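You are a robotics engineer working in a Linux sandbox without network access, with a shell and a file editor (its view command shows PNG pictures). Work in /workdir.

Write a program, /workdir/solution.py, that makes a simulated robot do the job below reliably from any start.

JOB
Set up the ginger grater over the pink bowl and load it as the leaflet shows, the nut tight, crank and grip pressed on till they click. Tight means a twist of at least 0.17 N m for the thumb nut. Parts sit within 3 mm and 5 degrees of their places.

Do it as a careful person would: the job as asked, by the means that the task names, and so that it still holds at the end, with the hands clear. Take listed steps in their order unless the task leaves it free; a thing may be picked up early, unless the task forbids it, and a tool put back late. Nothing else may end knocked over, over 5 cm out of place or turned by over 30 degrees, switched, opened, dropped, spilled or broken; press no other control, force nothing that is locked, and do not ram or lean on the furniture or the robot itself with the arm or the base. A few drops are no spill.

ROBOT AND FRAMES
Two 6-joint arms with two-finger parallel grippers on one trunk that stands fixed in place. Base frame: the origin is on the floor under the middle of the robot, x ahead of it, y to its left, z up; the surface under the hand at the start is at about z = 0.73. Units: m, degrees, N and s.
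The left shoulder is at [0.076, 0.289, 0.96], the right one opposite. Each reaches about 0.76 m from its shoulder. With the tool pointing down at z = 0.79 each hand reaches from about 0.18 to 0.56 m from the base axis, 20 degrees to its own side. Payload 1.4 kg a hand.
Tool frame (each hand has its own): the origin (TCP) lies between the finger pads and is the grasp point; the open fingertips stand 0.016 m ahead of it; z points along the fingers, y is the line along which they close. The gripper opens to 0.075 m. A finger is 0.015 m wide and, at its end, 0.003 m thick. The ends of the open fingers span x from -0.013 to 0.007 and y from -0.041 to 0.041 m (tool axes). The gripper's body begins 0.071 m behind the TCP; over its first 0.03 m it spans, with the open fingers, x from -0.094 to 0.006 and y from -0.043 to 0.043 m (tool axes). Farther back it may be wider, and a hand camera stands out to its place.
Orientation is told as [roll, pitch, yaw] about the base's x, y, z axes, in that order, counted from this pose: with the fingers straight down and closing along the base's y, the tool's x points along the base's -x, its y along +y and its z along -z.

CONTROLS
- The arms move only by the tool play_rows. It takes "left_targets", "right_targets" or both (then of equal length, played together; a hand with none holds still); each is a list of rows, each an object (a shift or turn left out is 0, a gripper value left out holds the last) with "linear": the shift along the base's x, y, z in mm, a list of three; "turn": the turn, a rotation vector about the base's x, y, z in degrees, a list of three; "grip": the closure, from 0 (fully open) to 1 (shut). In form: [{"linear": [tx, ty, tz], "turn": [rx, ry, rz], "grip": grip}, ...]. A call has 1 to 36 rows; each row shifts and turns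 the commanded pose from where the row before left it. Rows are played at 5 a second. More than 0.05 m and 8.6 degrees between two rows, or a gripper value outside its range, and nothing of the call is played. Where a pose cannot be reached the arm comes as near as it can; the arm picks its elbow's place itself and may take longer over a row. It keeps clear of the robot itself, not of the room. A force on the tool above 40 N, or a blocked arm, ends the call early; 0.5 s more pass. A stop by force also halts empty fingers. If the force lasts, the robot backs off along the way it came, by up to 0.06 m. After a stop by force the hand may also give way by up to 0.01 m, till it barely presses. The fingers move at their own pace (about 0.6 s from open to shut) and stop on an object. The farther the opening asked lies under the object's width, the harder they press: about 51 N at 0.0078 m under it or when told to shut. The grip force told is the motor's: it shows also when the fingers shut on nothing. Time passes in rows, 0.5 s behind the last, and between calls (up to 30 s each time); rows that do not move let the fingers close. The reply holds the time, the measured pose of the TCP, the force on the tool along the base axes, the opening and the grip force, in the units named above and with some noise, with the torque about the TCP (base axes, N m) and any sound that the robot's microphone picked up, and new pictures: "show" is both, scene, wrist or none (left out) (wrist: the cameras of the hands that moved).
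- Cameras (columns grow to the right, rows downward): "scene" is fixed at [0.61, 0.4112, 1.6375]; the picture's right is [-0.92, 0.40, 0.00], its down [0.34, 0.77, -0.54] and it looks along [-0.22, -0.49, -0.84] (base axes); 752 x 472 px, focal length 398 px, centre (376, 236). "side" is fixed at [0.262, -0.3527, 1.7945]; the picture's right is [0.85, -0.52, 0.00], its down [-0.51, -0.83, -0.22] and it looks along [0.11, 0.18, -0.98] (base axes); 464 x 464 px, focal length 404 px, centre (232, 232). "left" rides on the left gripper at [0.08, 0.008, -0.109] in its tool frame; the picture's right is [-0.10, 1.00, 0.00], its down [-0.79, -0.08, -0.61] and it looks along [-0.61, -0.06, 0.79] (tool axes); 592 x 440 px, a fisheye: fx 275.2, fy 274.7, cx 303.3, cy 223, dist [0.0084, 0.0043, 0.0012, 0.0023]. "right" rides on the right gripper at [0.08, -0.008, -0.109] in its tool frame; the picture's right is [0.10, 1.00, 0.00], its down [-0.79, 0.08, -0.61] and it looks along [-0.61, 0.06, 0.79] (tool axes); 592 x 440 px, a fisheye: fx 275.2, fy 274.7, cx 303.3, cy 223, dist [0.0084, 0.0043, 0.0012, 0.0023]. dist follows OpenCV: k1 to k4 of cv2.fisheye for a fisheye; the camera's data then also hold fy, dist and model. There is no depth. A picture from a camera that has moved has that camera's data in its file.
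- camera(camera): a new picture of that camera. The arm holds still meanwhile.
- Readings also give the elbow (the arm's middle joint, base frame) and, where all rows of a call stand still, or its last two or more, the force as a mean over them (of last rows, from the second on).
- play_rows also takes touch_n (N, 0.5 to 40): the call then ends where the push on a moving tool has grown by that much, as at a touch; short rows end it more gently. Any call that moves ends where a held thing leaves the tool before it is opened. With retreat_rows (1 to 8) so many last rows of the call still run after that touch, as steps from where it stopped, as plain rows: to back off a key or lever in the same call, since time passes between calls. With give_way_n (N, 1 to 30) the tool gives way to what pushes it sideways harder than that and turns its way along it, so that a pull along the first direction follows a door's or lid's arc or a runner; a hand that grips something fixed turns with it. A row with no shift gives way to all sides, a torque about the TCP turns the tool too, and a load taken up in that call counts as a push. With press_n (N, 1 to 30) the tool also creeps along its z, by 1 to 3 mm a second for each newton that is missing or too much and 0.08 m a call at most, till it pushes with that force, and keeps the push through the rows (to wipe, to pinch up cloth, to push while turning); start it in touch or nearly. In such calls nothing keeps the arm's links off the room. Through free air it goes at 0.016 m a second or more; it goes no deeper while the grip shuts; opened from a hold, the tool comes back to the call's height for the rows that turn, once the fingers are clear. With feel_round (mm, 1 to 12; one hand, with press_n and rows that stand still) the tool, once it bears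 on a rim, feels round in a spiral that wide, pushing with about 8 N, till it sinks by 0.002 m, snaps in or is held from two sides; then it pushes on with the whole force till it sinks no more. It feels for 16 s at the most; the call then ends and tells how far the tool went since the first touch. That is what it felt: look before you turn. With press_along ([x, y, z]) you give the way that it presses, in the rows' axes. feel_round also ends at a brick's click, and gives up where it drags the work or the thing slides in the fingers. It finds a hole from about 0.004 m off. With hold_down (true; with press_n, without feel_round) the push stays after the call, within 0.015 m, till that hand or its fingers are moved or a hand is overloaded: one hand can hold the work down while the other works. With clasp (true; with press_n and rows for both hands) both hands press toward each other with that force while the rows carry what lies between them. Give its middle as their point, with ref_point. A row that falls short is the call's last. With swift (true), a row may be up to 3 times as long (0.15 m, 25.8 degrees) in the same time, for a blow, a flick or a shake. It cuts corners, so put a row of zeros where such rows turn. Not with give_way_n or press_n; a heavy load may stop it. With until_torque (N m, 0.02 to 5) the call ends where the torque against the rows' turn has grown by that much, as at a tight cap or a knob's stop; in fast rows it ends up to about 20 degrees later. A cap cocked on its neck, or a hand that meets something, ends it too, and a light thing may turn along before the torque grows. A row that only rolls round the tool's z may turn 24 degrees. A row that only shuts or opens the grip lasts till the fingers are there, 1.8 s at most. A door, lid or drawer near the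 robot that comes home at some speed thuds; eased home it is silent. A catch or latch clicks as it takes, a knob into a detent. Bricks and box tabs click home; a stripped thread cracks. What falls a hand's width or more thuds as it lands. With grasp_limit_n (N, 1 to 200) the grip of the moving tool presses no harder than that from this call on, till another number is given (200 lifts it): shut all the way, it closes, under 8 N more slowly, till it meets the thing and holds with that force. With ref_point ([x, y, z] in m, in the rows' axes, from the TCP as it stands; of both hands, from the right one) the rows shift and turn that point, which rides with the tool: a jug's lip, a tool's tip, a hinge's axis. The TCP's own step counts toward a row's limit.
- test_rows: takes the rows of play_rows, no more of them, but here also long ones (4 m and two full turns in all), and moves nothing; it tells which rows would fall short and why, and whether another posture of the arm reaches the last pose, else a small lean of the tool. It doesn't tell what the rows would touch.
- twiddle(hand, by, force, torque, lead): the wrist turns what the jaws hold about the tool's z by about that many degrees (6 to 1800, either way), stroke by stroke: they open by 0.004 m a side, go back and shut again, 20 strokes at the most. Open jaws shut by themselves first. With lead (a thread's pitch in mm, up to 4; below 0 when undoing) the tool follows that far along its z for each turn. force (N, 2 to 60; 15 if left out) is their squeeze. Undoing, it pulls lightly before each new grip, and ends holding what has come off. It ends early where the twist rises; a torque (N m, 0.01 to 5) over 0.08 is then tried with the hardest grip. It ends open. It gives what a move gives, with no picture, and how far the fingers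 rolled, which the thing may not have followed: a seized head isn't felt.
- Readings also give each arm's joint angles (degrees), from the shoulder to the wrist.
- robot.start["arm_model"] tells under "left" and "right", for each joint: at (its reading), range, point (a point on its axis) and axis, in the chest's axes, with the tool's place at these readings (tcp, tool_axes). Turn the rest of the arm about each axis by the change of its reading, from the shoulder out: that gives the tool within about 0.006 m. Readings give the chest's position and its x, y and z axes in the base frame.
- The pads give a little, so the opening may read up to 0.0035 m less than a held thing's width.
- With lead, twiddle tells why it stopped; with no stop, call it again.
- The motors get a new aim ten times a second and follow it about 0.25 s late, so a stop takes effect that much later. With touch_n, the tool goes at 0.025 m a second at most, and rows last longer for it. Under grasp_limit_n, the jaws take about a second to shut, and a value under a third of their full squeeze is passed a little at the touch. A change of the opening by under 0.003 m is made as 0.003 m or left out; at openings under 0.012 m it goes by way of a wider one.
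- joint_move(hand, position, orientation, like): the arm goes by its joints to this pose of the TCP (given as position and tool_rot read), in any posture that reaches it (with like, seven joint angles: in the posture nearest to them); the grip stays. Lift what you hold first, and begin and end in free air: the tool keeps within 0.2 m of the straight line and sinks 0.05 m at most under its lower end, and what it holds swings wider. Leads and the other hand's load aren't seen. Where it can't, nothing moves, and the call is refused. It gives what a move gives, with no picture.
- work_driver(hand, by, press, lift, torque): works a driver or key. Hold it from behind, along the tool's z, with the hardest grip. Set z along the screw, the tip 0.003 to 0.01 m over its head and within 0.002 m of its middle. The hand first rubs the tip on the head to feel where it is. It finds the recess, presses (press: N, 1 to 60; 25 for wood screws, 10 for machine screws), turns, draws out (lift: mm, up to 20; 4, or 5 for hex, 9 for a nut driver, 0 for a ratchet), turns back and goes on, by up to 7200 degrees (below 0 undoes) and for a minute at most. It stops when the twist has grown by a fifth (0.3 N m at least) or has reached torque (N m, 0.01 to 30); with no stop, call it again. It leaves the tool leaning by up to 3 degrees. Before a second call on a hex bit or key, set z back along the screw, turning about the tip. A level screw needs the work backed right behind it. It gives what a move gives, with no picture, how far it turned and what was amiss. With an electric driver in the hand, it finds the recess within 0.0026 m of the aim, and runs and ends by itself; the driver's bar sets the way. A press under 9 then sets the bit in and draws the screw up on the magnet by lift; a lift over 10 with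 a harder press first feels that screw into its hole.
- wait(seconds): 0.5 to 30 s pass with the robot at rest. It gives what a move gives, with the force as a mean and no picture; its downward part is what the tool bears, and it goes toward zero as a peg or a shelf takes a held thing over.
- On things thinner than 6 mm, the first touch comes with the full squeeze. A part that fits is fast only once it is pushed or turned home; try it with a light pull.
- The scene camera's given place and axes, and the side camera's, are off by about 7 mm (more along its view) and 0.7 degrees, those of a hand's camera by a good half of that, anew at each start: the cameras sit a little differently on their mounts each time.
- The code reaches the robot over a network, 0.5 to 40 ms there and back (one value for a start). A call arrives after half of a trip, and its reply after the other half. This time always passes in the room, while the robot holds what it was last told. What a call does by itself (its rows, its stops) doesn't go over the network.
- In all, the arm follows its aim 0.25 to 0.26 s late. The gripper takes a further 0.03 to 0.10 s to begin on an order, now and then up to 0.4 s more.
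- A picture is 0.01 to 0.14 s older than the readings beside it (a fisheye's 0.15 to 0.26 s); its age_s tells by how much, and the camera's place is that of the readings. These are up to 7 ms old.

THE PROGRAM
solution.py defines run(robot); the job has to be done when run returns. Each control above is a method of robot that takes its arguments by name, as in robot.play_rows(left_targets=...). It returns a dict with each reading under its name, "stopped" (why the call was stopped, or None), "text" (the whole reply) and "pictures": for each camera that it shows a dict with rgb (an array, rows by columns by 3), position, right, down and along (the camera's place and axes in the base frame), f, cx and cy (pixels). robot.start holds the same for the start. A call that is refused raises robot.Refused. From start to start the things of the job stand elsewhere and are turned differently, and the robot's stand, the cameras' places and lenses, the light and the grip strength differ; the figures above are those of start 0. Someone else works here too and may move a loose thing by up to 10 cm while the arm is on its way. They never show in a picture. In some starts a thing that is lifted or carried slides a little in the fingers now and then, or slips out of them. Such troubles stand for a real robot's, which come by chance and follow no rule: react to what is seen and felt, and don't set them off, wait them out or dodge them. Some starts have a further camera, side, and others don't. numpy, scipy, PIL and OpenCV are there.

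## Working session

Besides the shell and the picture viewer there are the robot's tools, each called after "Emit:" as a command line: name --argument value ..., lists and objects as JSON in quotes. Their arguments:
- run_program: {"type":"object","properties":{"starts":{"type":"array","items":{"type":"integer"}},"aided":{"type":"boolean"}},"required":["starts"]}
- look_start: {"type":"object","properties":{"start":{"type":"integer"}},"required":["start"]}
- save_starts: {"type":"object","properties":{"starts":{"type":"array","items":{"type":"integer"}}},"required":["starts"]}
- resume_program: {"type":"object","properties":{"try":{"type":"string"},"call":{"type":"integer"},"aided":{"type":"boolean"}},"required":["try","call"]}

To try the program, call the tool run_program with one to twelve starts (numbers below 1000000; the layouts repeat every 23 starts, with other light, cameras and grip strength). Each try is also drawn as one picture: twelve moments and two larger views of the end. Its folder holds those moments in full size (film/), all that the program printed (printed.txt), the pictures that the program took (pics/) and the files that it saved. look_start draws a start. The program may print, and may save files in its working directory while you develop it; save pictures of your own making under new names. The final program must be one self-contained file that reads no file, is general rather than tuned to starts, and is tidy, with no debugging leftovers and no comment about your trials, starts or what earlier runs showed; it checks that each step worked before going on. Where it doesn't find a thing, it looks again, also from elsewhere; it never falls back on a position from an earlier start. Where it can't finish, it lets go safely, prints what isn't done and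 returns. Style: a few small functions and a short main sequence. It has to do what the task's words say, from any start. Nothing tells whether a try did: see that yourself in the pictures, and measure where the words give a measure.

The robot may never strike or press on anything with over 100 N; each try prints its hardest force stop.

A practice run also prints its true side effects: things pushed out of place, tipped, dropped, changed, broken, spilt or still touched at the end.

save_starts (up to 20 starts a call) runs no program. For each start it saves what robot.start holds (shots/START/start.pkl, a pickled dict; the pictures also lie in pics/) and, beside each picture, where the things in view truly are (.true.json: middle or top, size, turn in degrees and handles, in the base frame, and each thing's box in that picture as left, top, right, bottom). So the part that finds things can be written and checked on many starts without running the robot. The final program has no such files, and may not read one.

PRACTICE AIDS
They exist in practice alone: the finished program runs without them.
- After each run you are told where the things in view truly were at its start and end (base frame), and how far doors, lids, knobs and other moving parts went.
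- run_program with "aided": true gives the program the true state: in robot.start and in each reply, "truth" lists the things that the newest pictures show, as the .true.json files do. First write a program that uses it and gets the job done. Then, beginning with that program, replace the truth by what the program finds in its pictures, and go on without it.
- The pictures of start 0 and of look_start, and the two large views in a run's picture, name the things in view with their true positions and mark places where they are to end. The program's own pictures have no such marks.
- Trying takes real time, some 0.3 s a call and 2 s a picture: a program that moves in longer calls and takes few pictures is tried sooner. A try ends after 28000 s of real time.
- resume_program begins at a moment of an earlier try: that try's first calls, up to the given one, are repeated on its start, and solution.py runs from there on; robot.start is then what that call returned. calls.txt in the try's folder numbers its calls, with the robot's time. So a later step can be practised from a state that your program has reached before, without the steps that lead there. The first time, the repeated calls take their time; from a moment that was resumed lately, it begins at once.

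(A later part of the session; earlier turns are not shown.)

```bash
cd /workdir/dev && cat > t_aa2.py <<'E'
from load import *; import re
from scipy.optimize import least_squares
S=[];F=[]
for A,B,t in pickle.load(open(glob.glob('../runs/033*/aa.pkl')[0],'rb')):
    m=re.search(r'left hand would fall short[^(]*\(row (\d+): the arm would meet the other arm; short by ([\d.]+)',t)
    if m and int(m[1])>7:
        y=290-10*(int(m[1])-7)+min(float(m[2])*1000,10); S.append((shift(y=y)@A,B)); F+=[(shift(y=u)@A,B) for u in (y+20,y+50)]
    elif 'every' in t: F+=[(shift(y=y)@A,B) for y in range(0,100,30)]
def fr(X): X=np.array(X); return np.array(links('left',joints_for('left',X[:,0]))),np.array(links('right',joints_for('right',X[:,1])))
fS,fF=fr(S),fr(F); print(len(S),len(F))
init=[(2,150,0,55,45,0),(3,0,0,0,48,0),(3,74,0,60,40,0),(6,-44,0,-140,40,0),(6,-65,20,-73,32,1),(6,-20,20,-73,32,1),(6,-25,45,-40,25,1),(6,-5,40,-5,18,1)]
def gaps(p,f):
    p=p.reshape(-1,4); C=[[],[]]; r=[]
    for (l,*_,sym),b in zip(init,p):
        for s in ((1,-1) if sym else (1,)):
            r.append(b[3])
            for k in (0,1): C[k].append(at(f[k][l],[b[:3]*(1,s,1)])[:,0])
    a,b=np.array(C); r=np.array(r); return (norm(a[:,None]-b[None])-r[:,None,None]-r[None,:,None]).min((0,1))
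p0=np.array([i[1:5] for i in init],float).ravel()
o=least_squares(lambda p:np.r_[gaps(p,fS),np.minimum(gaps(p,fF),0),(p-p0)*.15],p0,loss='soft_l1',f_scale=4)
print(o.x.reshape(-1,4).round(0)); print(np.percentile(gaps(o.x,fS),[0,5,25,50,75,95,100]),np.sort(gaps(o.x,fF))[:8])
E
python3 t_aa2.py
```

```text
197 646
[[  99.   -1.   91.   64.]
 [  -2.   -2.    6.   55.]
 [  69.   -1.   68.   42.]
 [ -43.   -1. -161.   36.]
 [ -99.   26.  -72.    9.]
 [  81.   16. -109.   10.]
 [ -17.   75.  -45.    7.]
 [   5.   48.    0.    9.]]
[-20.51 -10.63  -2.48   0.81   4.17  15.18  36.25] [-10.19  -7.98  -5.63  -5.4   -5.16  -5.04  -4.79  -4.66]
```

```bash
cd /workdir/dev && python3 - <<'E'
from sub import *
sub('65','(85, 0, -116, 25, 0), (-44, 0, -112, 34, 0), (-44, 0, -166, 42, 0)])','(84, 0, -113, 21, 0), (-44, 0, -112, 32, 0), (-44, 0, -166, 38, 0),\n                       (-15, 29, -54, 9, 0.5), (-15, -29, -54, 9, -0.5)])')
sub('65','(3, (0, 0, 0), 48)]','\n             (3, (0, 0, 0), 50), (3, (70, 0, 66), 38), (3, (30, 0, 50), 38)]')
sub('65','180)), \n','180)),\n')
sub('t_aa.py',"'wr']","'wr','j5','j5b']"); sub('t_aa.py',"'m5']","'m5','rack','rack']")
E
python3 t_aa.py; python3 raw.py 032 -1
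```

```text
c1-cam 2 -16 -14 -12 | c1-fin 1 -9 -9 -9 | c1-rack 1 8 8 8 | c2-rack 1 6 6 6 | cam-cam 1 10 10 10 | cam-fin 3 -17 0 28 | cam-j5 15 -12 1 9 | cam-j5b 4 -14 -4 -2 | cam-m5 4 -12 2 10 | cam-m6 5 -22 -20 -14 | cam-palm 14 -28 -15 1 | cam-rack 3 -17 -12 17 | elb-wr 1 8 8 8 | f2-j5 1 25 25 25 | f2-j5b 2 -6 -3 0 | f3-j5 1 -4 -4 -4 | f3-j5b 1 3 3 3 | fin-fin 2 4 6 8 | fin-palm 27 -22 -10 14 | fin-rack 11 -10 -7 1 | j5-j5 15 0 8 16 | j5-j5b 12 0 7 13 | j5-m5 8 -6 7 23 | j5-palm 18 0 7 27 | j5-rack 7 -4 2 10 | j5-wr 9 -1 10 13 | j5b-m5 2 3 3 4 | j5b-palm 1 17 17 17 | j5b-rack 1 2 2 2 | j5b-wr 1 -14 -14 -14 | m5-palm 1 0 0 0 | palm-palm 16 -28 -15 16 | palm-rack 5 -15 -6 -3 | palm-wr 1 29 29 29 | [-29, -28, -27, -27, -26, -22, -21, -19, -18, -17, -17, -17, -16, -15, -15, -15, -14, -14, -13, -13, -13, -12, -11, -10, -9, -9, -8, -7, -7, -7, -7, -6, -5, -5, -4, -4, -3, -3, -2, -2, 0, 0, 0, 0, 3, 6, 7, 7, 8, 9, 12, 14, 17, 17, 21, 24, 26, 29, 33, 33, 37, 40, 44]
```

```bash
cd /workdir/dev && python3 - <<'E'
from sub import *
sub('65','''def clearance(arm, joints):
    """For each set of joint angles, how far the arm and its load stay from everything."""''','''def clearance(arm, joints, booked=()):
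    """For each set of joint angles, how far the arm and its load stay from everything, and from where the other arm will be."""''')
sub('65','''    others, sizes = arm_balls(arm.other, arm.other.read, arm.other.width)
    apart = cdist(centres.reshape(-1, 3), others).reshape(len(joints), -1, len(others)) - sizes
''','''    others, sizes = arm_balls(arm.other, np.array([arm.other.read, *booked]), arm.other.width)
    apart = [(cdist(centres.reshape(-1, 3), other) - sizes).min(1).reshape(len(joints), -1) for other in others]
''')
sub('65','(apart.min(2) - radii).min(1) - 16,','(apart - radii).min((0, 2)) - 10,')
sub('65','def viewpoints(arm, target, things, across, nearest):','def viewpoints(arm, target, things, across, nearest, booked):')
sub('65','clearance(arm, joints[fine]) - 24','clearance(arm, joints[fine], booked) - 24')
sub('65','nearest=150):\n    for joints in viewpoints(arm, target, things, across, nearest)','nearest=150, booked=()):\n    for joints in viewpoints(arm, target, things, across, nearest, booked)')
redef('75','frame_mouth','''
def frame_mouth(arm, thing, seat):
    """Brings the other hand's camera to bear on where the thing goes in."""
    mouth = at(seat.pose, (0, 0, seat.mouth))
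    across = [seat.pose[:3, 2], unit(mouth - arm.camera.pose[:3, 3])]
    point_camera(arm.other, mouth, [thing, seat.host], across, booked=[arm.joints_for(over(thing, seat, 0))])
    watch(thing, seat, [arm.other])
''')
sub('75','''push=5, clear=20):
        self.host, self.place, self.depth, self.push, self.clear = host, place, depth, push, depth + clear''','''push=5, clear=20, mouth=8):
        self.host, self.place, self.depth, self.push = host, place, depth, push
        self.clear, self.mouth = depth + clear, depth + mouth''')
sub('80','70, clear=38)','70, clear=38, mouth=-25)')
sub('60','''            arm.aim = arm.read if f"{arm.side} hand out of reach" in world.reply["text"] else path[-1]
''','''            arm.aim = arm.read if f"{arm.side} hand out of reach" in world.reply["text"] else path[-1]
        if "would meet" in world.reply["text"]:
            raise Setback("the robot was in its own way")
''')
E
python3 build.py m2 '032*' housing
```

```text
resume /workdir/runs/032_start14 call 416
```

Emit:
resume_program --try "032_start14" --call 416 --aided true

```text
start 14: the program ran to its end; ended at 597 s after 7 calls; force stops 0; side effects: none; picture: runs/034_start14/film.png
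truly, at the start (base frame, m): grater base middle [0.378, 0.079, 0.745], turned -89.0 degrees; catch bowl middle [0.455, 0.298, 0.76], turned 96.0 degrees; grater column middle [0.229, 0.131, 0.765], turned 26.0 degrees; drum housing middle [0.314, -0.349, 0.778], turned -145.0 degrees; grating drum middle [0.242, 0.312, 0.764], turned 93.0 degrees; feed hopper middle [0.411, -0.251, 0.758], turned 25.0 degrees; ginger chunk middle [0.385, 0.429, 0.748], turned 81.0 degrees; ginger chunk middle [0.425, 0.52, 0.748], turned -131.0 degrees; pusher middle [0.416, -0.51, 0.764], turned -77.0 degrees; thumb nut middle [0.31, -0.095, 0.739], turned -9.0 degrees; grater crank middle [0.502, -0.07, 0.74], turned 125.0 degrees; crank grip middle [0.209, -0.234, 0.742], turned 64.0 degrees; drum cradle middle [0.242, 0.321, 0.742], turned -87.0 degrees; leaflet middle [0.693, 0.051, 0.863], turned -89.0 degrees
truly, at the end (base frame, m): grater base middle [0.378, 0.079, 0.745], turned -89.0 degrees; catch bowl middle [0.379, 0.118, 0.775], turned 62.0 degrees; grater column middle [0.368, 0.019, 0.779], turned -89.0 degrees; drum housing middle [0.378, 0.024, 0.844], turned -88.0 degrees; grating drum middle [0.242, 0.312, 0.764], turned 93.0 degrees; feed hopper middle [0.411, -0.251, 0.758], turned 25.0 degrees; ginger chunk middle [0.385, 0.429, 0.748], turned 81.0 degrees; ginger chunk middle [0.425, 0.52, 0.748], turned -131.0 degrees; pusher middle [0.416, -0.51, 0.764], turned -77.0 degrees; thumb nut middle [0.328, 0.018, 0.76], turned 20.0 degrees; grater crank middle [0.502, -0.07, 0.74], turned 125.0 degrees; crank grip middle [0.209, -0.234, 0.742], turned 64.0 degrees; drum cradle middle [0.242, 0.321, 0.742], turned -87.0 degrees; leaflet middle [0.693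, 0.051, 0.863], turned -89.0 degrees
CRASH Setback('no grasp suits the drum')
```

```bash
cd /workdir && C=120 ./L 034 | tail -42
```

```text
 418 > fetch drum _ (left right)
 418 > inspect drum
 423 > scan _
 423 see l drum 0.82 175 d [4.6 0.3 1.9 -1.3 1.2 0.6] sd 4.91 err [-6.3 2.9 0.1]
 423 see l ginger 0.95 28 d [-0.1 0.6 0.8 0.2 -0.2 0.1] sd 1.50 err [-9. 6.4 0.]
 423 see l ginger 0.95 28 d [0. 0.1 0.1 0.1 -0. 0.] sd 0.76 err [-9. 6.3 0.]
 423 see l ginger 0.95 28 d [0. 0. 0. 0.1 0. -0.] sd 0.70 err [-9. 6.3 0.]
 423 see l drum 0.82 176 d [0.3 -0.2 -0.5 -0.3 0.1 0.] sd 0.62 err [-6.4 2.8 0.1]
 423 > find drum
 423 SETBACK no grasp suits the drum
 423 CRASH no grasp suits the drum
 423 END cpu 3.54
```

```bash
cd /workdir; ls; wc -l src/*.py dev/*.py; cat src/10_geometry.py src/15_kinematics.py
```

```text
L
S
dev
old
pics
runs
shots
solution.py
src
start0
v
    88 src/10_geometry.py
    43 src/15_kinematics.py
   123 src/20_shapes.py
    92 src/30_parts.py
   152 src/40_vision.py
   162 src/50_world.py
   139 src/60_arm.py
   159 src/65_plan.py
    41 src/67_grasps.py
   167 src/70_find.py
   144 src/75_handle.py
    65 src/77_nut.py
    16 src/80_job.py
    10 dev/build.py
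    15 dev/d_base.py
    26 dev/d_fing.py
    26 dev/d_fing2.py
    30 dev/d_fing3.py
     9 dev/d_hous.py
    19 dev/d_more.py
    44 dev/d_more2.py
    72 dev/dims.py
    23 dev/e_arm.py
    35 dev/e_arm2.py
    31 dev/gather.py
    98 dev/hooks.py
    15 dev/kin_test.py
    26 dev/layouts.py
   110 dev/lib0.py
    26 dev/load.py
    13 dev/m1.py
    10 dev/m2.py
    17 dev/m3.py
     5 dev/raw.py
    20 dev/show.py
     9 dev/sub.py
    11 dev/t1.py
    13 dev/t_aa.py
    21 dev/t_aa2.py
    17 dev/t_body.py
    18 dev/t_body2.py
    21 dev/t_col.py
     9 dev/t_dbg.py
    15 dev/t_dbg2.py
    17 dev/t_find.py
    26 dev/t_plan.py
    13 dev/t_scan.py
    23 dev/vw.py
  2284 total
"""Assembles the ginger grater. Lengths are in mm, angles in degrees, poses are 4 x 4 matrices."""
import contextlib
import functools
import itertools
import math

import cv2
import numpy as np
from scipy.sparse.csgraph import dijkstra
from scipy.spatial import ConvexHull
from scipy.spatial.distance import cdist

TABLE = 730.0
EYE = np.eye(4)


class Setback(Exception):
    """A step did not work out."""


# ---------------------------------------------------------------- poses

def shift(x=0.0, y=0.0, z=0.0):
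    pose = np.zeros(np.broadcast(x, y, z).shape + (4, 4)) + EYE
    pose[..., 0, 3], pose[..., 1, 3], pose[..., 2, 3] = x, y, z
    return pose


def turn(axis, angle):
    i, j = {"x": (1, 2), "y": (2, 0), "z": (0, 1)}[axis]
    pose = np.zeros(np.shape(angle) + (4, 4)) + EYE
    pose[..., i, i] = pose[..., j, j] = np.cos(np.radians(angle))
    pose[..., j, i] = np.sin(np.radians(angle))
    pose[..., i, j] = -pose[..., j, i]
    return pose


inv = np.linalg.inv


def at(pose, points):
    origin = pose[:3, 3] if pose.ndim == 2 else pose[..., None, :3, 3]
    return np.asarray(points, float) @ pose[..., :3, :3].swapaxes(-1, -2) + origin


def from_step(step):
    """The pose for a step: a shift and a rotation vector, six numbers in all."""
    pose = shift(*step[:3])
    pose[:3, :3] = cv2.Rodrigues(np.radians(np.asarray(step[3:], float)))[0]
    return pose


def to_step(pose):
    return np.r_[pose[:3, 3], np.degrees(cv2.Rodrigues(pose[:3, :3])[0].ravel())]


def carry(pose):
    """The matrix that turns a small step in the pose's own axes into the same step in the outer axes."""
    matrix = np.kron(np.eye(2), pose[:3, :3])
    matrix[:3, 3:] = np.radians(np.cross(pose[:3, 3], pose[:3, :3].T).T)
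    return matrix


def on_table(x, y, yaw=0.0):
    return shift(x, y, TABLE) @ turn("z", yaw)


def yaw_of(pose):
    return np.degrees(np.arctan2(pose[..., 1, 0], pose[..., 0, 0]))


def wrap(angle, period=360):
    return (angle + period / 2) % period - period / 2


def norm(vectors):
    return np.sqrt((np.asarray(vectors) ** 2).sum(-1))


def unit(vectors):
    return np.asarray(vectors) / (norm(vectors)[..., None] + 1e-12)


def spread(*deviations):
    """A covariance from six standard deviations, or from one for shifts and one for turns."""
    return np.diag(np.square(np.repeat(deviations, 6 // len(deviations)).astype(float)))


# ---------------------------------------------------------------- the arms' geometry

SHOULDER = {"left": np.array([60.0, 300, 960]), "right": np.array([60.0, -300, 960])}
LOWEST, HIGHEST = np.array([-110, -60, 24, -86, -84, -116]), np.array([110, 114, 165, 86, 84, 116])
STIFFNESS = np.radians([86, 86, 86, 10.8, 10.8, 10.8]) * 1000


def links(side, joints):
    """The frames of the six links and of the tool."""
    a = np.moveaxis(joints, -1, 0)
    steps = [shift(*SHOULDER[side]) @ turn("z", a[0]), shift(20) @ turn("y", a[1]), shift(z=264) @ turn("y", a[2] - 90),
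             shift(245, 0, 60) @ turn("y", a[3]), shift(74) @ turn("z", a[4]), turn("x", a[5]),
             turn("y", 90) @ shift(44, 0, 166.3)]
    return list(itertools.accumulate(steps, np.matmul))


def joints_for(side, tool):
    """The joint angles for tool poses, whatever their limits; the elbow comes out straight where the arm is too short."""
    wrist = tool[..., :3, 3] - tool[..., :3, :3] @ (44, 0, 166.3) - SHOULDER[side]
    heading = np.arctan2(wrist[..., 1], wrist[..., 0])
    ahead = np.cos(heading) * tool[..., 0, 2] + np.sin(heading) * tool[..., 1, 2]
    aside = np.cos(heading)[..., None] * tool[..., 1, :3] - np.sin(heading)[..., None] * tool[..., 0, :3]
    pitch = np.arctan2(-tool[..., 2, 2], ahead)
    out, up = norm(wrist[..., :2]) - 20 - 74 * np.cos(pitch), wrist[..., 2] + 74 * np.sin(pitch)
    upper, fore = 264, math.hypot(245, 60)
    bend = np.arccos(np.clip((out ** 2 + up ** 2 - upper ** 2 - fore ** 2) / (2 * upper * fore), -1, 1))
    lean = np.arctan2(out, up) - np.arctan2(fore * np.sin(bend), upper + fore * np.cos(bend))
    elbow = bend + math.atan2(60, 245)
    return np.degrees(np.stack([heading, lean, elbow, pitch - lean - elbow + np.pi / 2,
                                np.arcsin(np.clip(aside[..., 2], -1, 1)), np.arctan2(aside[..., 0], aside[..., 1])], -1))


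def slack(joints):
    """How far the joints are from their nearest limit."""
    return np.minimum(joints - LOWEST, HIGHEST - joints).min(-1)


def joint_slopes(side, joints):
    """The tool's step, in its own axes, for a degree of each joint."""
    *frames, tool = links(side, joints)
    return np.array([carry(inv(tool) @ frame)[:, axis] for frame, axis in zip(frames, (5, 4, 4, 4, 5, 3))]).T
```

```bash
cd /workdir; cat src/20_shapes.py src/30_parts.py
```

```text
# ---------------------------------------------------------------- solids

ANY, RED, PINK, TAN, DARK, GLASS = range(6)


class Solid:
    """A convex piece. Its lines are rows of point, direction, radius, taper, side and length:
    creases have no radius, the others are the flanks of round stretches."""

    def __init__(self, corners, lines):
        self.corners, self.lines = np.asarray(corners, float), np.vstack(lines)
        self.planes = np.unique(ConvexHull(self.corners).equations.round(5), axis=0).astype(np.float32)

    def span(self, origin, rays, grow):
        """Where each ray enters and leaves the piece."""
        rate = self.planes[:, :3] @ rays.T + np.float32(1e-9)
        reach = (grow - self.planes[:, :3] @ origin - self.planes[:, 3]).astype(np.float32)[:, None] / rate
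        return np.where(rate < 0, reach, 0).max(0), np.where(rate > 0, reach, 1e9).min(0)

    def gap(self, points):
        return (self.planes[:, :3] @ points.T.astype(np.float32) + self.planes[:, 3:]).max(0)


def rod(a, b, ra=0.0, rb=None):
    a, b, rb = np.array(a, float), np.array(b, float), ra if rb is None else rb
    length = norm(b - a)
    count = int(np.clip(length / 1.5, 2, 40))
    rows = [[*(a + (b - a) * s), *unit(b - a), ra + (rb - ra) * s, (rb - ra) / length, side, length / count]
            for s in (np.arange(count) + 1) / (count + 1) for side in ((1, -1) if ra or rb else (1,))]
    return np.array(rows)


def circle(frame, radius, count):
    angles = np.arange(count) * 2 * np.pi / count
    return at(frame, np.c_[np.cos(angles), np.sin(angles), 0 * angles] * radius)


def ring(frame, radius, tube=0.0):
    count = int(np.clip(radius * 4, 16, 100))
    points = circle(frame, radius, count)
    ways = unit(np.cross(frame[:3, 2], points - frame[:3, 3]))
    return np.vstack([np.c_[points, ways, np.tile([tube, 0, side, 2 * np.pi * radius / count], (count, 1))]
                      for side in ((1, -1) if tube else (1,))])


def box(x, y, z, fillet=0.0):
    corners = np.array(list(itertools.product(x, y, z)), float)
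    outward = np.sign(corners - corners.mean(0))
    core = corners - outward * fillet
    lines = [rod(core[i], core[i | bit], fillet) for i in range(8) for bit in (1, 2, 4) if not i & bit]
    bulges = unit(list(itertools.product((0, 1), repeat=3)))
    return Solid(np.vstack([core + outward * fillet * bulge for bulge in bulges[:8 if fillet else 1]]), lines)


def wedge(low, high):
    """The piece between two level rectangles, each given as x range, y range and height."""
    corners = np.array([(x, y, z) for xs, ys, z in (low, high) for x in xs for y in ys], float)
    return Solid(corners, [rod(corners[i], corners[i | bit]) for i in range(8) for bit in (1, 2, 4) if not i & bit])


def slab(x, y, z, corner):
    """A plate with round corners."""
    middles = [(x[0] + corner, y[0] + corner), (x[1] - corner, y[0] + corner),
               (x[1] - corner, y[1] - corner), (x[0] + corner, y[1] - corner)]
    lines = [rod((*m, z[0]), (*m, z[1]), corner) for m in middles]
    for i, out in enumerate(np.array([(0, -1), (1, 0), (0, 1), (-1, 0)]) * corner):
        lines += [rod((*(middles[i] + out), h), (*(middles[(i + 1) % 4] + out), h)) for h in z]
    return Solid(np.vstack([circle(shift(*m, h), corner, 12) for m in middles for h in z]), lines)


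def lathe(profile, frame=EYE, creases=None):
    """A turned piece, from pairs of height and radius along the frame's z."""
    lines = [rod(at(frame, (0, 0, h0)), at(frame, (0, 0, h1)), r0, r1)
             for (h0, r0), (h1, r1) in zip(profile, profile[1:])]
    lines += [ring(frame @ shift(z=h), r) for i, (h, r) in enumerate(profile) if creases is None or i in creases]
    return Solid(np.vstack([circle(frame @ shift(z=h), r, 24) for h, r in profile]), lines)


class Shape:
    """Convex pieces less convex cuts, with the lines that a picture can show of them.
    It has a tint between two heights, which holds from near by only if it is matt."""

    def __init__(self, solids, cuts=(), marks=(), tint=ANY, tinted=(-99, 999), matt=True):
        self.solids, self.cuts, self.tint, self.tinted, self.matt = solids, cuts, tint, tinted, matt
        self.corners = np.vstack([s.corners for s in solids])
        self.patch = self.corners[np.digitize(self.corners[:, 2], tinted) == 1]
        self.middle, self.half = (self.corners.max(0) + self.corners.min(0)) / 2, np.ptp(self.corners, axis=0) / 2
        lines = np.vstack([s.lines for s in solids] + [c.lines[c.lines[:, 6] == 0] for c in cuts])
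        across = 0.9 * unit(np.cross(lines[:, 3:6], (0.31, 0.57, 0.76)))
        around = [math.cos(a) * across + math.sin(a) * np.cross(lines[:, 3:6], across) for a in np.arange(24) * np.pi / 12]
        filled = np.mean([self.gap(lines[:, :3] + step) < 0 for step in around], axis=0)
        self.lines = np.vstack([lines[(lines[:, 6] > 0) | (abs(abs(filled - 0.5) - 0.25) < 0.18)], *marks])

    def gap(self, points):
        """About how far the points lie outside."""
        return np.max([np.min([s.gap(points) for s in self.solids], 0)] + [-c.gap(points) for c in self.cuts], 0)

    def hides(self, origin, points):
        """Whether the shape stands between the origin and each point."""
        rays = (points - origin).astype(np.float32)
        gaps = [c.span(origin, rays, 0.5) for c in self.cuts]
        hidden = np.zeros(len(points), bool)
        for solid in self.solids:
            enter, leave = solid.span(origin, rays, -0.25)
            for near, far in gaps * min(len(gaps), 3):
                enter = np.where((near <= enter) & (enter < far), far, enter)
            hidden |= enter < np.minimum(leave, 1)
        return hidden

    def outline(self, origin):
        """Points, directions, lengths and tints of the lines as seen from the origin, hidden ones included."""
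        point, way, (radius, taper, side, length) = self.lines[:, :3], self.lines[:, 3:6], self.lines[:, 6:].T
        along = ((origin - point) * way).sum(1)
        toward = origin - point - along[:, None] * way
        facing = (radius + taper * along) / (norm(toward) + 1e-9)
        toward, seen = unit(toward), abs(facing) < 0.98
        out = facing[:, None] * toward + (side * np.sqrt(np.maximum(1 - facing ** 2, 0)))[:, None] * np.cross(way, toward)
        point = point + radius[:, None] * out
        seen &= (abs(point - self.middle) < self.half + 1).all(1)
        tint = np.where((np.digitize(point[:, 2], self.tinted) == 1) & self.matt, self.tint, ANY)
        return point[seen], (way + taper[:, None] * out)[seen], length[seen], tint[seen]


# ---------------------------------------------------------------- the parts

def both(half, middle=0.0):
    return middle - half, middle + half


def square(half, z, x=0.0, y=0.0):
    return both(half, x), both(half, y), z


def base_shape():
    posts = [lathe([(15.65, 2.9), (31, 2.9)], shift(60, -52.1)), lathe([(15.65, 4), (26.7, 4), (28.2, 2.5)], shift(60, 30), (1,))]
    corners = [[[94.2 * x, 64.1 * y, 9.8, -y * math.sin(a), x * math.cos(a), 0, 5.8, 0, side, 4]]
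               for x, y, side in itertools.product((1, -1), repeat=3) for a in np.radians([15, 30, 45, 60, 75])]
    return Shape([box(both(100), both(69.9), (4, 15.65), 5.8), *posts], [], [ring(shift(-39, 0, 16.4), 34.8, 2.3), *corners], RED, (0, 19))


def bowl_shape():
    wall = [(0, 28), (10, 42), (22, 52), (38, 59), (60, 62)]
    shape = Shape([lathe(wall)], [lathe([(max(h, 3), r - 3) for h, r in wall] + [(99, 59)])], tint=PINK)
    flank = ring(shift(z=48), 25, 50) * (0.4, 0.4, 1, 1, 1, 1, 1, 1, 1, 2)
    shape.lines = np.vstack([ring(shift(z=60), 63.5), flank[flank[:, 8] == 1]])
    shape.half[:2] = 63.5
    return shape


def finger_shape():
    tip, middle, root = ((-5.6, 7.7), (-0.7, 1.75), 12.5), ((-26.7, 8.1), (0.2, 6.3), -14.5), ((-48.6, 8.5), (1.1, 16.7), -40)
    shape = Shape([wedge(middle, tip), wedge(root, middle), wedge(((-66, 9), (1.5, 23), -60), root)], tint=DARK)
    shape.lines = shape.lines[shape.lines[:, 2] > -39.9]
    return shape


def pinch(point, yaw=0.0, bite=8.0, lean=0.0, tilts=range(-180, 180, 10)):
    """Tool poses that close on a point along one line, with the fingertips so far past the point."""
    return [shift(*point) @ turn("z", yaw) @ turn("x", lean) @ turn("z", flip) @ turn("y", 180 + tilt) @ shift(z=bite - 16)
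            for flip in (0, 180) for tilt in tilts]


class Kind:
    """What is known of a part beforehand. It looks the same so many folds round its z, and goes into place down its z."""

    def __init__(self, shape, pinches=(), folds=1, rests=(EYE,), squeeze=200):
        self.shape, self.rests, self.squeeze = shape, np.array(rests), squeeze
        self.folds = turn("z", np.arange(folds) * 360 / folds)
        self.grasps = np.array([grasp for _, grasps in pinches for grasp in grasps])
        self.widths = np.array([width for width, grasps in pinches for _ in grasps])
        points = np.vstack([shape.corners, shape.lines[:, :3]])
        self.skin = points[np.unique((points / 14).round(), axis=0, return_index=True)[1]]


ROUND = 24
FINGER = finger_shape()
PALM = Shape([box((-94, 6), both(43), (-85, -62)), lathe([(-200, 30), (-85, 30)], shift(-44))])
BASE = Kind(base_shape())
BOWL = Kind(bowl_shape(), [(4, pinch((59.5, 0, 52), 90, lean=8))], ROUND, squeeze=25)
COLUMN = Kind(Shape([slab(both(18), both(53), (0, 6), 8), box(both(16), both(15, 11), (3.4, 52), 2.6),
                     box(*square(10.1, (52, 67.9), y=11)), wedge(square(10.1, 67.9, y=11), square(8, 70, y=11))],
                    [lathe([(0, 4.6), (6, 4.6)], shift(y=41)), lathe([(0, 3.6), (6, 3.6)], shift(y=-41))],
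                    tint=RED, tinted=(-1, 52.5)),
              [(30, pinch((0, 11, 40))), (32, pinch((0, 11, 40), 90))])
NUT = Kind(Shape([lathe([(0, 8), (6.4, 8)]), lathe([(6.4, 12.1), (19, 12.1)])], [lathe([(0, 2.9), (19, 2.9)])], tint=TAN, matt=False),
           [(24.2, pinch((0, 0, 13), bite=7))], ROUND)
BARREL = shift(z=52.3) @ turn("y", 90)
HOUSING = Kind(Shape([lathe([(-39.3, 30), (39.3, 30)], BARREL), box((-37, 34.06), both(20.9), (67.3, 97)),
                      box((-14.5, 25.6), both(17.5), (0, 21))],
                     [lathe([(-39.3, 25.76), (34, 25.76)], BARREL), lathe([(34, 8.5), (39.3, 8.5)], BARREL),
                      box((-33.9, 31), both(17.8), (83.6, 97)), box(both(28.8, -1.5), both(14.6), (52.3, 83.6)),
                      wedge(square(12, 0, 5.5), square(10.4, 2, 5.5)), box(*square(10.4, (2, 18), 5.5))], tint=RED),
               [(41.8, pinch((0, 0, 88))), (3.1, pinch((32.5, 0, 92), 90, bite=5)), (60, pinch((0, 0, 52.3)))])
DRUM = Kind(Shape([lathe([(36.5, 28.5), (58.5, 28.5)]), lathe([(-33.4, 25.3), (36.5, 25.3)]),
                   lathe([(-44.6, 7.5), (-33.4, 7.5)]), box(*square(5.05, (-58.5, -44.6)))],
                  [lathe([(-31, 22.9), (58.5, 22.9)], creases=(1,))], [ring(shift(z=-31), 25.3)], DARK, (36, 59)),
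            [(57, pinch((0, 0, 49), yaw)) for yaw in range(0, 90, 15)], 4, [shift(z=34) @ turn("y", -90)])
CRANK = Kind(Shape([box(*square(12, (0, 18))), box((12, 55), both(9.25), (0.2, 13.7)),
                    lathe([(0.2, 9.25), (13.7, 9.25)], shift(55)), lathe([(13.7, 4), (30, 4)], shift(55))],
                   [wedge(square(7, 0), square(5.4, 1.5)), box(*square(5.4, (1.5, 13)))], tint=DARK, tinted=(-1, 18.5)),
             [(13.5, pinch((41, 0, 7), bite=5, lean=90))],
             rests=[shift(z=12.4) @ turn("y", 3) @ turn("x", side) for side in (90, -90)])
GRIP = Kind(Shape([lathe([(0, 11.9), (16.4, 11.9)], creases=(0,)), lathe([(16.4, 11.9), (26.8, 12.7), (33, 9.1)], creases=(1, 2))],
                  [lathe([(0, 5.8), (1.5, 4.2)]), lathe([(1.5, 4.2), (15, 4.2)], creases=())], tint=TAN),
            [(25, pinch((0, 0, 13), bite=7))], ROUND, [shift(z=11.9) @ turn("y", 88.5)])
HOPPER = Kind(Shape([box(both(32), both(17.55), (0, 56))], [box(both(28.9), both(14.45), (0, 56))], tint=GLASS, matt=False),
              [(35.1, pinch((0, 0, 44))), (64, pinch((0, 0, 44), 90))], 2, squeeze=20)
GINGER = Kind(Shape([lathe([(0, 11.4), (36, 11.4)])], tint=TAN), [(22.8, pinch((0, 0, 31), bite=6))], ROUND, squeeze=6)
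PUSHER = Kind(Shape([box(both(28), both(13.6), (2, 45)), wedge((both(26), both(11.6), 0), (both(28), both(13.6), 2)),
                     wedge((both(28), both(13.6), 45), (both(26), both(11.6), 47)),
                     lathe([(47, 8), (56.5, 12.9), (66.8, 12.9), (69, 10)], creases=(1, 2))], tint=TAN),
              [(27.2, pinch((0, 0, 39), bite=7)), (56, pinch((0, 0, 39), 90, bite=7))], 2)
CRADLE = Kind(Shape([box(both(45), both(34), (0, 24))], tint=TAN), folds=2)
```

```bash
cd /workdir; cat src/40_vision.py src/50_world.py
```

```text
# ---------------------------------------------------------------- fitting shapes to pictures

def ramp(values, none, full):
    return np.clip((values - none) / (full - none), 0, 1)


def tints_of(rgb):
    """How much each pixel is of each tint (1 is plainly so), taking the bright parts of the picture for white."""
    coarse = rgb[::8, ::8].reshape(-1, 3).astype(np.float32)
    white = np.median(coarse[coarse.sum(1) >= np.percentile(coarse.sum(1), 65)], 0) + 0.1
    hue, depth, light = cv2.split(cv2.cvtColor(cv2.GaussianBlur(rgb / white, (0, 0), 0.7), cv2.COLOR_RGB2HSV))
    hues = [3 * ramp(abs(wrap(hue - middle)), 22, 13) * ramp(depth, least, least + 0.5) * ramp(light, 0.04, 0.12)
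            for middle, least in ((1, 0.2), (-40, 0.2), (43, 0.12 + 0.2 * ramp(light, 0.8, 0.3)))]
    red, green, blue = cv2.split(cv2.GaussianBlur(rgb / white, (0, 0), 1.5))
    glass = 2 * ramp((green + blue) / (2 * red + 0.01), 1.0, 1.08) * ramp(light, 0.2, 0.35)
    return np.array([np.ones_like(hue), *hues, 2 * ramp(light, 0.5, 0), glass])


class View:
    """One picture, with its lens and the frame of its camera."""
    numbers = itertools.count()

    def __init__(self, picture, camera):
        self.rgb, self.tints, self.camera, self.number = picture["rgb"], tints_of(picture["rgb"]), camera, next(View.numbers)
        self.focal = np.array([picture["f"], picture.get("fy", picture["f"])])
        self.centre = np.array([picture["cx"], picture["cy"]]) - 0.5
        self.bend = np.r_[picture["dist"][::-1], 1] if picture.get("model") == "fisheye" else None
        self.size = np.array(self.rgb.shape[1::-1])
        mix = np.array([[0.5, 0.6, 0.4], [1.3, -1.3, 0], [0.7, 0.7, -1.4]], np.float32)
        self.tones = cv2.transform(self.rgb.astype(np.float32), mix)
        self.grain = float(np.median(norm(self.tones - cv2.blur(self.tones, (3, 3)))[:200, 150:450]))

    def project(self, points):
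        """Pixels of points that are given in the camera's frame."""
        if self.bend is None:
            return points[..., :2] / np.maximum(points[..., 2:], 1e-6) * self.focal + self.centre
        off = norm(points[..., :2]) + 1e-9
        angle = np.minimum(np.arctan2(off, points[..., 2]), 1.6)
        return points[..., :2] * (angle * np.polyval(self.bend, angle ** 2) / off)[..., None] * self.focal + self.centre

    def rays(self, pixels):
        flat = (np.asarray(pixels, float) - self.centre) / self.focal
        if self.bend is None:
            return unit(np.concatenate([flat, np.ones_like(flat[..., :1])], -1))
        angle = bent = norm(flat)
        for _ in range(4):
            angle = bent / np.polyval(self.bend, angle ** 2)
        return np.concatenate([unit(flat) * np.sin(angle)[..., None], np.cos(angle)[..., None]], -1)

    def shows(self, pixels, margin=4):
        inside = ((pixels > margin) & (pixels < self.size - 1 - margin)).all(-1)
        return inside if self.bend is None else inside & (norm(pixels - self.centre) < 305 - margin)


def sample(image, pixels):
    pixels = pixels.astype(np.float32)
    return cv2.remap(image, pixels[..., 0], pixels[..., 1], cv2.INTER_LINEAR, borderMode=cv2.BORDER_REPLICATE)


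def visible_lines(view, group, pose, blockers=()):
    """Points, pixels, normals, weights and tints of the lines of a group of (shape, place) at a pose in the camera's frame."""
    eye = inv(pose)[:3, 3]
    found = [(place, *shape.outline(at(inv(place), eye))) for shape, place in group]
    points = np.vstack([at(place, p) for place, p, *_ in found])
    ways = np.vstack([w @ place[:3, :3].T for place, _, w, *_ in found])
    lengths, tints = np.hstack([f[3:] for f in found])
    pixels = view.project(at(pose, points))
    tangents = (view.project(at(pose, points + 0.1 * ways)) - pixels) * 10
    weights = np.minimum(norm(tangents) * lengths / 4, 1)
    keep = np.flatnonzero(view.shows(pixels) & (weights > 0.08))
    for shape, place in [(s, pose @ p) for s, p in group] + list(blockers):
        keep = keep[~shape.hides(inv(place)[:3, 3], at(inv(place) @ pose, points[keep]))]
    return points[keep], pixels[keep], unit(tangents[keep])[:, ::-1] * (1, -1), weights[keep], tints[keep]


def crowded(pixels, normals):
    """Which line samples have another line so close beside them that the two blur into one."""
    apart = (pixels[None] - pixels[:, None]).astype(np.float32)
    across = abs(apart[..., 0] * normals[:, None, 0] + apart[..., 1] * normals[:, None, 1])
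    along = abs(apart[..., 0] * normals[:, None, 1] - apart[..., 1] * normals[:, None, 0])
    return ((across > 0.7) & (across < 2.6) & (along < 2.5) & (abs(normals @ normals.T) > 0.9)).any(1)


def edges_across(view, pixels, normals, tints, reach):
    """Offsets and strengths of the edges that cross each normal, and how well one of their sides has the right tint."""
    steps = np.arange(-reach - 2.5, reach + 2.6, 0.5)
    spots = pixels[:, None] + steps[:, None] * normals[:, None]
    aside = (normals[:, ::-1] * (1, -1))[:, None]
    profile = sum(sample(view.tones, spots + s * aside) for s in (-1.5, -0.5, 0.5, 1.5)) / 4
    slope = norm(cv2.filter2D(profile, -1, np.array([[-0.12, -0.35, -0.35, 0, 0.35, 0.35, 0.12]], np.float32)))[:, 3:-3]
    before, peak, after = slope[:, :-2], slope[:, 1:-1], slope[:, 2:]
    offsets = steps[4:-4] + 0.25 * np.clip((after - before) / np.maximum(2 * peak - before - after, 1e-6), -1, 1)
    strengths = np.where((peak >= before) & (peak > after), np.maximum(peak - 0.5 * view.grain - 1, 0), 0)
    tinted = sample(view.tints.reshape(-1, view.size[0]), spots + np.outer(tints, (0, view.size[1]))[:, None])
    return offsets, strengths, 0.2 + 0.8 * np.maximum(tinted[:, :-8], tinted[:, 8:]).clip(0, 1)


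def best_shift(view, pixels, normals, weights, reach):
    """The shift in the picture that lays most of the lines on edges of their own direction, and how well."""
    stride = 1 + len(pixels) // 250
    pixels, normals, weights = pixels[::stride], normals[::stride], weights[::stride]
    if not hasattr(view, "edge_ways"):
        smooth = cv2.GaussianBlur(view.tones, (0, 0), 1.2)
        dx, dy = cv2.Sobel(smooth, -1, 1, 0) / 8, cv2.Sobel(smooth, -1, 0, 1) / 8
        power = (dx * dx + dy * dy).sum(-1)
        soft = np.sqrt(power) * (np.sqrt(power) + 3 + 0.3 * view.grain) + 1e-6
        view.edge_ways = cv2.GaussianBlur(np.dstack([(dx * dx - dy * dy).sum(-1), 2 * (dx * dy).sum(-1)]) / soft[..., None], (0, 0), 1)
    steps = np.arange(-reach, reach + 0.1, 2.0)
    moves = np.array(list(itertools.product(steps, steps)))
    doubled = np.c_[normals[:, 0] ** 2 - normals[:, 1] ** 2, 2 * normals[:, 0] * normals[:, 1]] * weights[:, None]
    scores = sample(view.edge_ways, moves[:, None] + pixels).reshape(len(moves), -1) @ doubled.ravel() / weights.sum()
    best = np.argmax(scores * (1 - 0.1 * (norm(moves) / reach) ** 2))
    return moves[best], scores[best]


class Fit:
    """A pose in the camera's frame, what the picture tells of it (in the body's axes), and the share of lines found."""

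    def __init__(self, pose, information=np.zeros((6, 6)), score=0.0, support=0.0, surprise=0.0):
        self.pose, self.information, self.score, self.support = pose, information, score, support
        self.merit = score - 0.003 * surprise


def fit(view, group, guess, doubt, start, search=0, blockers=(), reaches=(5, 3, 2)):
    """Lays the group's lines on the picture's edges. The doubt tells how far off the guess may be, in its own axes."""
    pose, result, prior = start, Fit(guess), inv(doubt)
    for reach in ((search,) if search else ()) + tuple(reaches):
        points, pixels, normals, weights, tints = visible_lines(view, group, pose, blockers)
        if weights.sum() < 5:
            return Fit(guess)
        if search:
            old, new = view.rays([pixels.mean(0), pixels.mean(0) + best_shift(view, pixels, normals, weights, search)[0]])
            pose, search = shift(*(new - old) * norm(at(pose, points.mean(0)))) @ pose, 0
            continue
        weights = weights * np.where(crowded(pixels, normals), 0.2, 1)
        offsets, strengths, tinted = edges_across(view, pixels, normals, tints, reach)
        slopes = np.stack([((view.project(at(pose @ from_step(d), points)) - pixels) * normals).sum(1) * 100
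                           for d in np.eye(6) / 100], 1)
        drift, step, rows = to_step(inv(guess) @ pose), np.zeros(6), np.arange(len(points))
        for width in np.geomspace(reach * 0.7, max(reach * 0.2, 0.5), 6):
            misses = offsets - (slopes @ step)[:, None]
            best = np.argmax(tinted * np.sqrt(strengths) / (1 + (misses / (2 * width)) ** 2), 1)
            clear = strengths[rows, best] / (strengths[rows, best] + view.grain + 3)
            agree = 1 / (1 + (misses[rows, best] / width) ** 2) ** 2
            weighted = slopes.T * weights * clear * tinted[rows, best] * agree / width ** 2 / 2
            step = np.linalg.solve(weighted @ slopes + prior, weighted @ offsets[rows, best] - prior @ drift)
        pose, drift = pose @ from_step(step), drift + step
        found = weights @ (np.minimum(2 * clear, 1) * tinted[rows, best] * (abs(misses[rows, best]) < 0.9))
        result = Fit(pose, weighted @ slopes, found / (weights.sum() + 1), found, drift @ prior @ drift)
    return result


# ---------------------------------------------------------------- where everything is

STATES, SEEN = 6 * 26, 0.55
HELD, LYING = spread(3, 6), spread(6, 6, 0.3, 0.5, 0.5, 8)


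class Frame:
    """A pose that hangs on another one. One Kalman filter keeps the errors of all frames."""

    def __init__(self, parent, place, doubt):
        self.world = parent.world
        self.slot = slice(6 * len(self.world.frames), 6 * len(self.world.frames) + 6)
        self.world.frames.append(self)
        self.put(parent, place, doubt)

    @property
    def pose(self):
        return self.parent.pose @ self.place

    def own_slopes(self):
        return np.eye(6)

    def slopes(self):
        """The frame's step, in its own axes, for each of the filter's errors."""
        slopes = carry(inv(self.place)) @ self.parent.slopes()
        slopes[:, self.slot] += self.own_slopes()
        return slopes

    def slopes_from(self, other):
        return self.slopes() - carry(inv(self.pose) @ other.pose) @ other.slopes()

    def correct(self, step):
        self.place = self.place @ from_step(step)

    def loosen(self, doubt):
        self.world.doubt[self.slot, self.slot] += doubt

    def put(self, parent, place, doubt):
        self.parent, self.place = parent, place
        self.world.doubt[self.slot] = self.world.doubt[:, self.slot] = 0
        self.loosen(doubt)

    def hang_on(self, parent):
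        change = np.eye(STATES)
        change[self.slot] = self.slopes_from(parent)
        self.world.doubt = change @ self.world.doubt @ change.T
        self.parent, self.place = parent, inv(parent.pose) @ self.pose


class Thing(Frame):
    """It hangs on the world while it lies loose, on an arm while it is held, and on another thing once it is fitted.
    It is known by the sum of its sightings, each worth less than 1; the way round that it is taken to lie has a lead on the others."""

    def __init__(self, world, name, kind):
        self.name, self.kind, self.shape, self.known, self.lead = name, kind, kind.shape, 0.0, 0.0
        super().__init__(world, EYE, spread(0))

    @property
    def middle(self):
        return at(self.pose, self.shape.middle)

    @property
    def fitted(self):
        return isinstance(self.parent, Thing)

    def in_own_axes(self, doubt):
        """Takes a doubt about the thing's middle, in the room's axes."""
        matrix = carry(inv(self.pose) @ shift(*self.middle))
        return matrix @ doubt @ matrix.T

    def loosen(self, doubt):
        super().loosen(self.in_own_axes(doubt))


class World:
    pose = EYE

    def __init__(self, robot):
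        self.robot, self.world, self.frames, self.doubt = robot, self, [], np.zeros((STATES, STATES))
        self.chance, self.reply, self.sounds = np.random.default_rng(0), robot.start, ""
        self.arms = self.left, self.right = Arm(self, "left"), Arm(self, "right")
        self.left.other, self.right.other = self.right, self.left
        kinds = dict(base=BASE, bowl=BOWL, drum=DRUM, cradle=CRADLE, housing=HOUSING, column=COLUMN, pusher=PUSHER,
                     crank=CRANK, ginger=GINGER, second_ginger=GINGER, nut=NUT, grip=GRIP, hopper=HOPPER)
        self.things = [Thing(self, name, kind) for name, kind in kinds.items()]
        self.__dict__.update({thing.name: thing for thing in self.things})
        self.table, self.sighted = np.zeros((0, 2)), []

    @property
    def loose(self):
        return [thing for thing in self.things if thing.parent is self and thing is not self.cradle]

    def slopes(self):
        return np.zeros((6, STATES))

    def correct(self, errors):
        for frame in self.frames:
            frame.correct(errors[frame.slot])


def blockers_for(eye, things, arms):
    """The shapes, placed in the camera's frame, that may stand between a camera pose and some things."""
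    placed = [(t.shape, t.pose) for t in things[0].world.things if t.known and t not in things and t.kind is not CRADLE]
    placed += [(shape, arm.pose @ place) for arm in arms for shape, place in arm.fingers() + [(PALM, EYE)]]
    line = np.vstack([np.linspace(eye[:3, 3], t.middle, 20) for t in things])
    cone = np.hstack([np.linspace(0, norm(t.shape.half), 20) for t in things])
    return [(shape, inv(eye) @ pose) for shape, pose in placed
            if (norm(line - at(pose, shape.middle)) - cone).min() < norm(shape.half)]


def best_fit(view, group, guess, doubt, blockers, start=None):
    """Fits from as many starts as the doubt calls for."""
    if start is not None:
        return fit(view, group, guess, doubt, start, 0, blockers)
    steps = np.random.default_rng(0).multivariate_normal(np.zeros(6), doubt, 16, check_valid="ignore")
    starts = [guess, guess] + [guess @ from_step(step) for step in steps]
    corners = group[0][0].corners
    moves = view.project(at(np.array(starts), corners)) - view.project(at(guess, corners))
    slip, warp = np.sqrt((moves.mean(1) ** 2).mean()), moves.std(1).mean()
    fits = []
    for start, reaches in zip(starts[:int(min(2 + 3 * warp, 12))], itertools.cycle([(4, 3, 2), (8, 5, 3, 2)])):
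        fits.append(fit(view, group, guess, doubt, start, min(4 * slip, 60) * (slip > 1.5), blockers, reaches))
        if fits[-1].merit > 0.88:
            break
    return max(fits, key=lambda found: found.merit)


def picture_noise(view, shape, pose):
    """What a good fit leaves in doubt, however many edges it has."""
    distance, ray, size = norm(at(pose, shape.middle)), unit(inv(pose)[:3, 3] - shape.middle), norm(shape.half)
    blur = 0.25 * distance / view.focal[0]
    noise = spread(blur + 0.003 * size, np.degrees(blur / size) + 0.1)
    noise[:3, :3] += np.outer(ray, ray) * (0.7 * blur * distance / size) ** 2
    return noise


def observe(view, thing, *company, start=None):
    """Corrects the filter by what a picture shows of a thing, or of several as one body."""
    world, camera = thing.world, view.camera
    guess, slopes = inv(camera.pose) @ thing.pose, thing.slopes_from(camera)
    group = [(t.shape, inv(thing.pose) @ t.pose) for t in (thing, *company)]
    blockers = blockers_for(camera.pose, [thing, *company], world.arms)
    noise = picture_noise(view, thing.shape, guess) + spread(1, 0.5) * bool(company)
    doubt = slopes @ world.doubt @ slopes.T + noise
    found = best_fit(view, group, guess, doubt, blockers, start)
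    if found.merit < 0.75 and not company and not thing.fitted:
        upset = LYING if thing.parent is world else HELD
        second = best_fit(view, group, guess, doubt + thing.in_own_axes(upset), blockers)
        if second.merit > max(found.merit + 0.1, SEEN) + 4 / (second.support + 1):
            thing.loosen(upset)
            found, doubt = second, doubt + thing.in_own_axes(upset)
    if found.score > SEEN:
        pull = (found.information + inv(doubt)) @ to_step(inv(guess) @ found.pose)
        doubt = slopes @ world.doubt @ slopes.T + noise * (1 + 8 * max(0.85 - found.score, 0)) ** 2
        gain, left = world.doubt @ slopes.T @ inv(doubt), inv(found.information + inv(doubt))
        world.doubt = world.doubt - gain @ (doubt - left) @ gain.T
        world.doubt = (world.doubt + world.doubt.T) / 2
        world.correct(gain @ left @ pull)
        world.correct(gain @ to_step(inv(thing.pose) @ camera.pose @ guess @ from_step(slopes @ gain @ left @ pull)))
    return found
```

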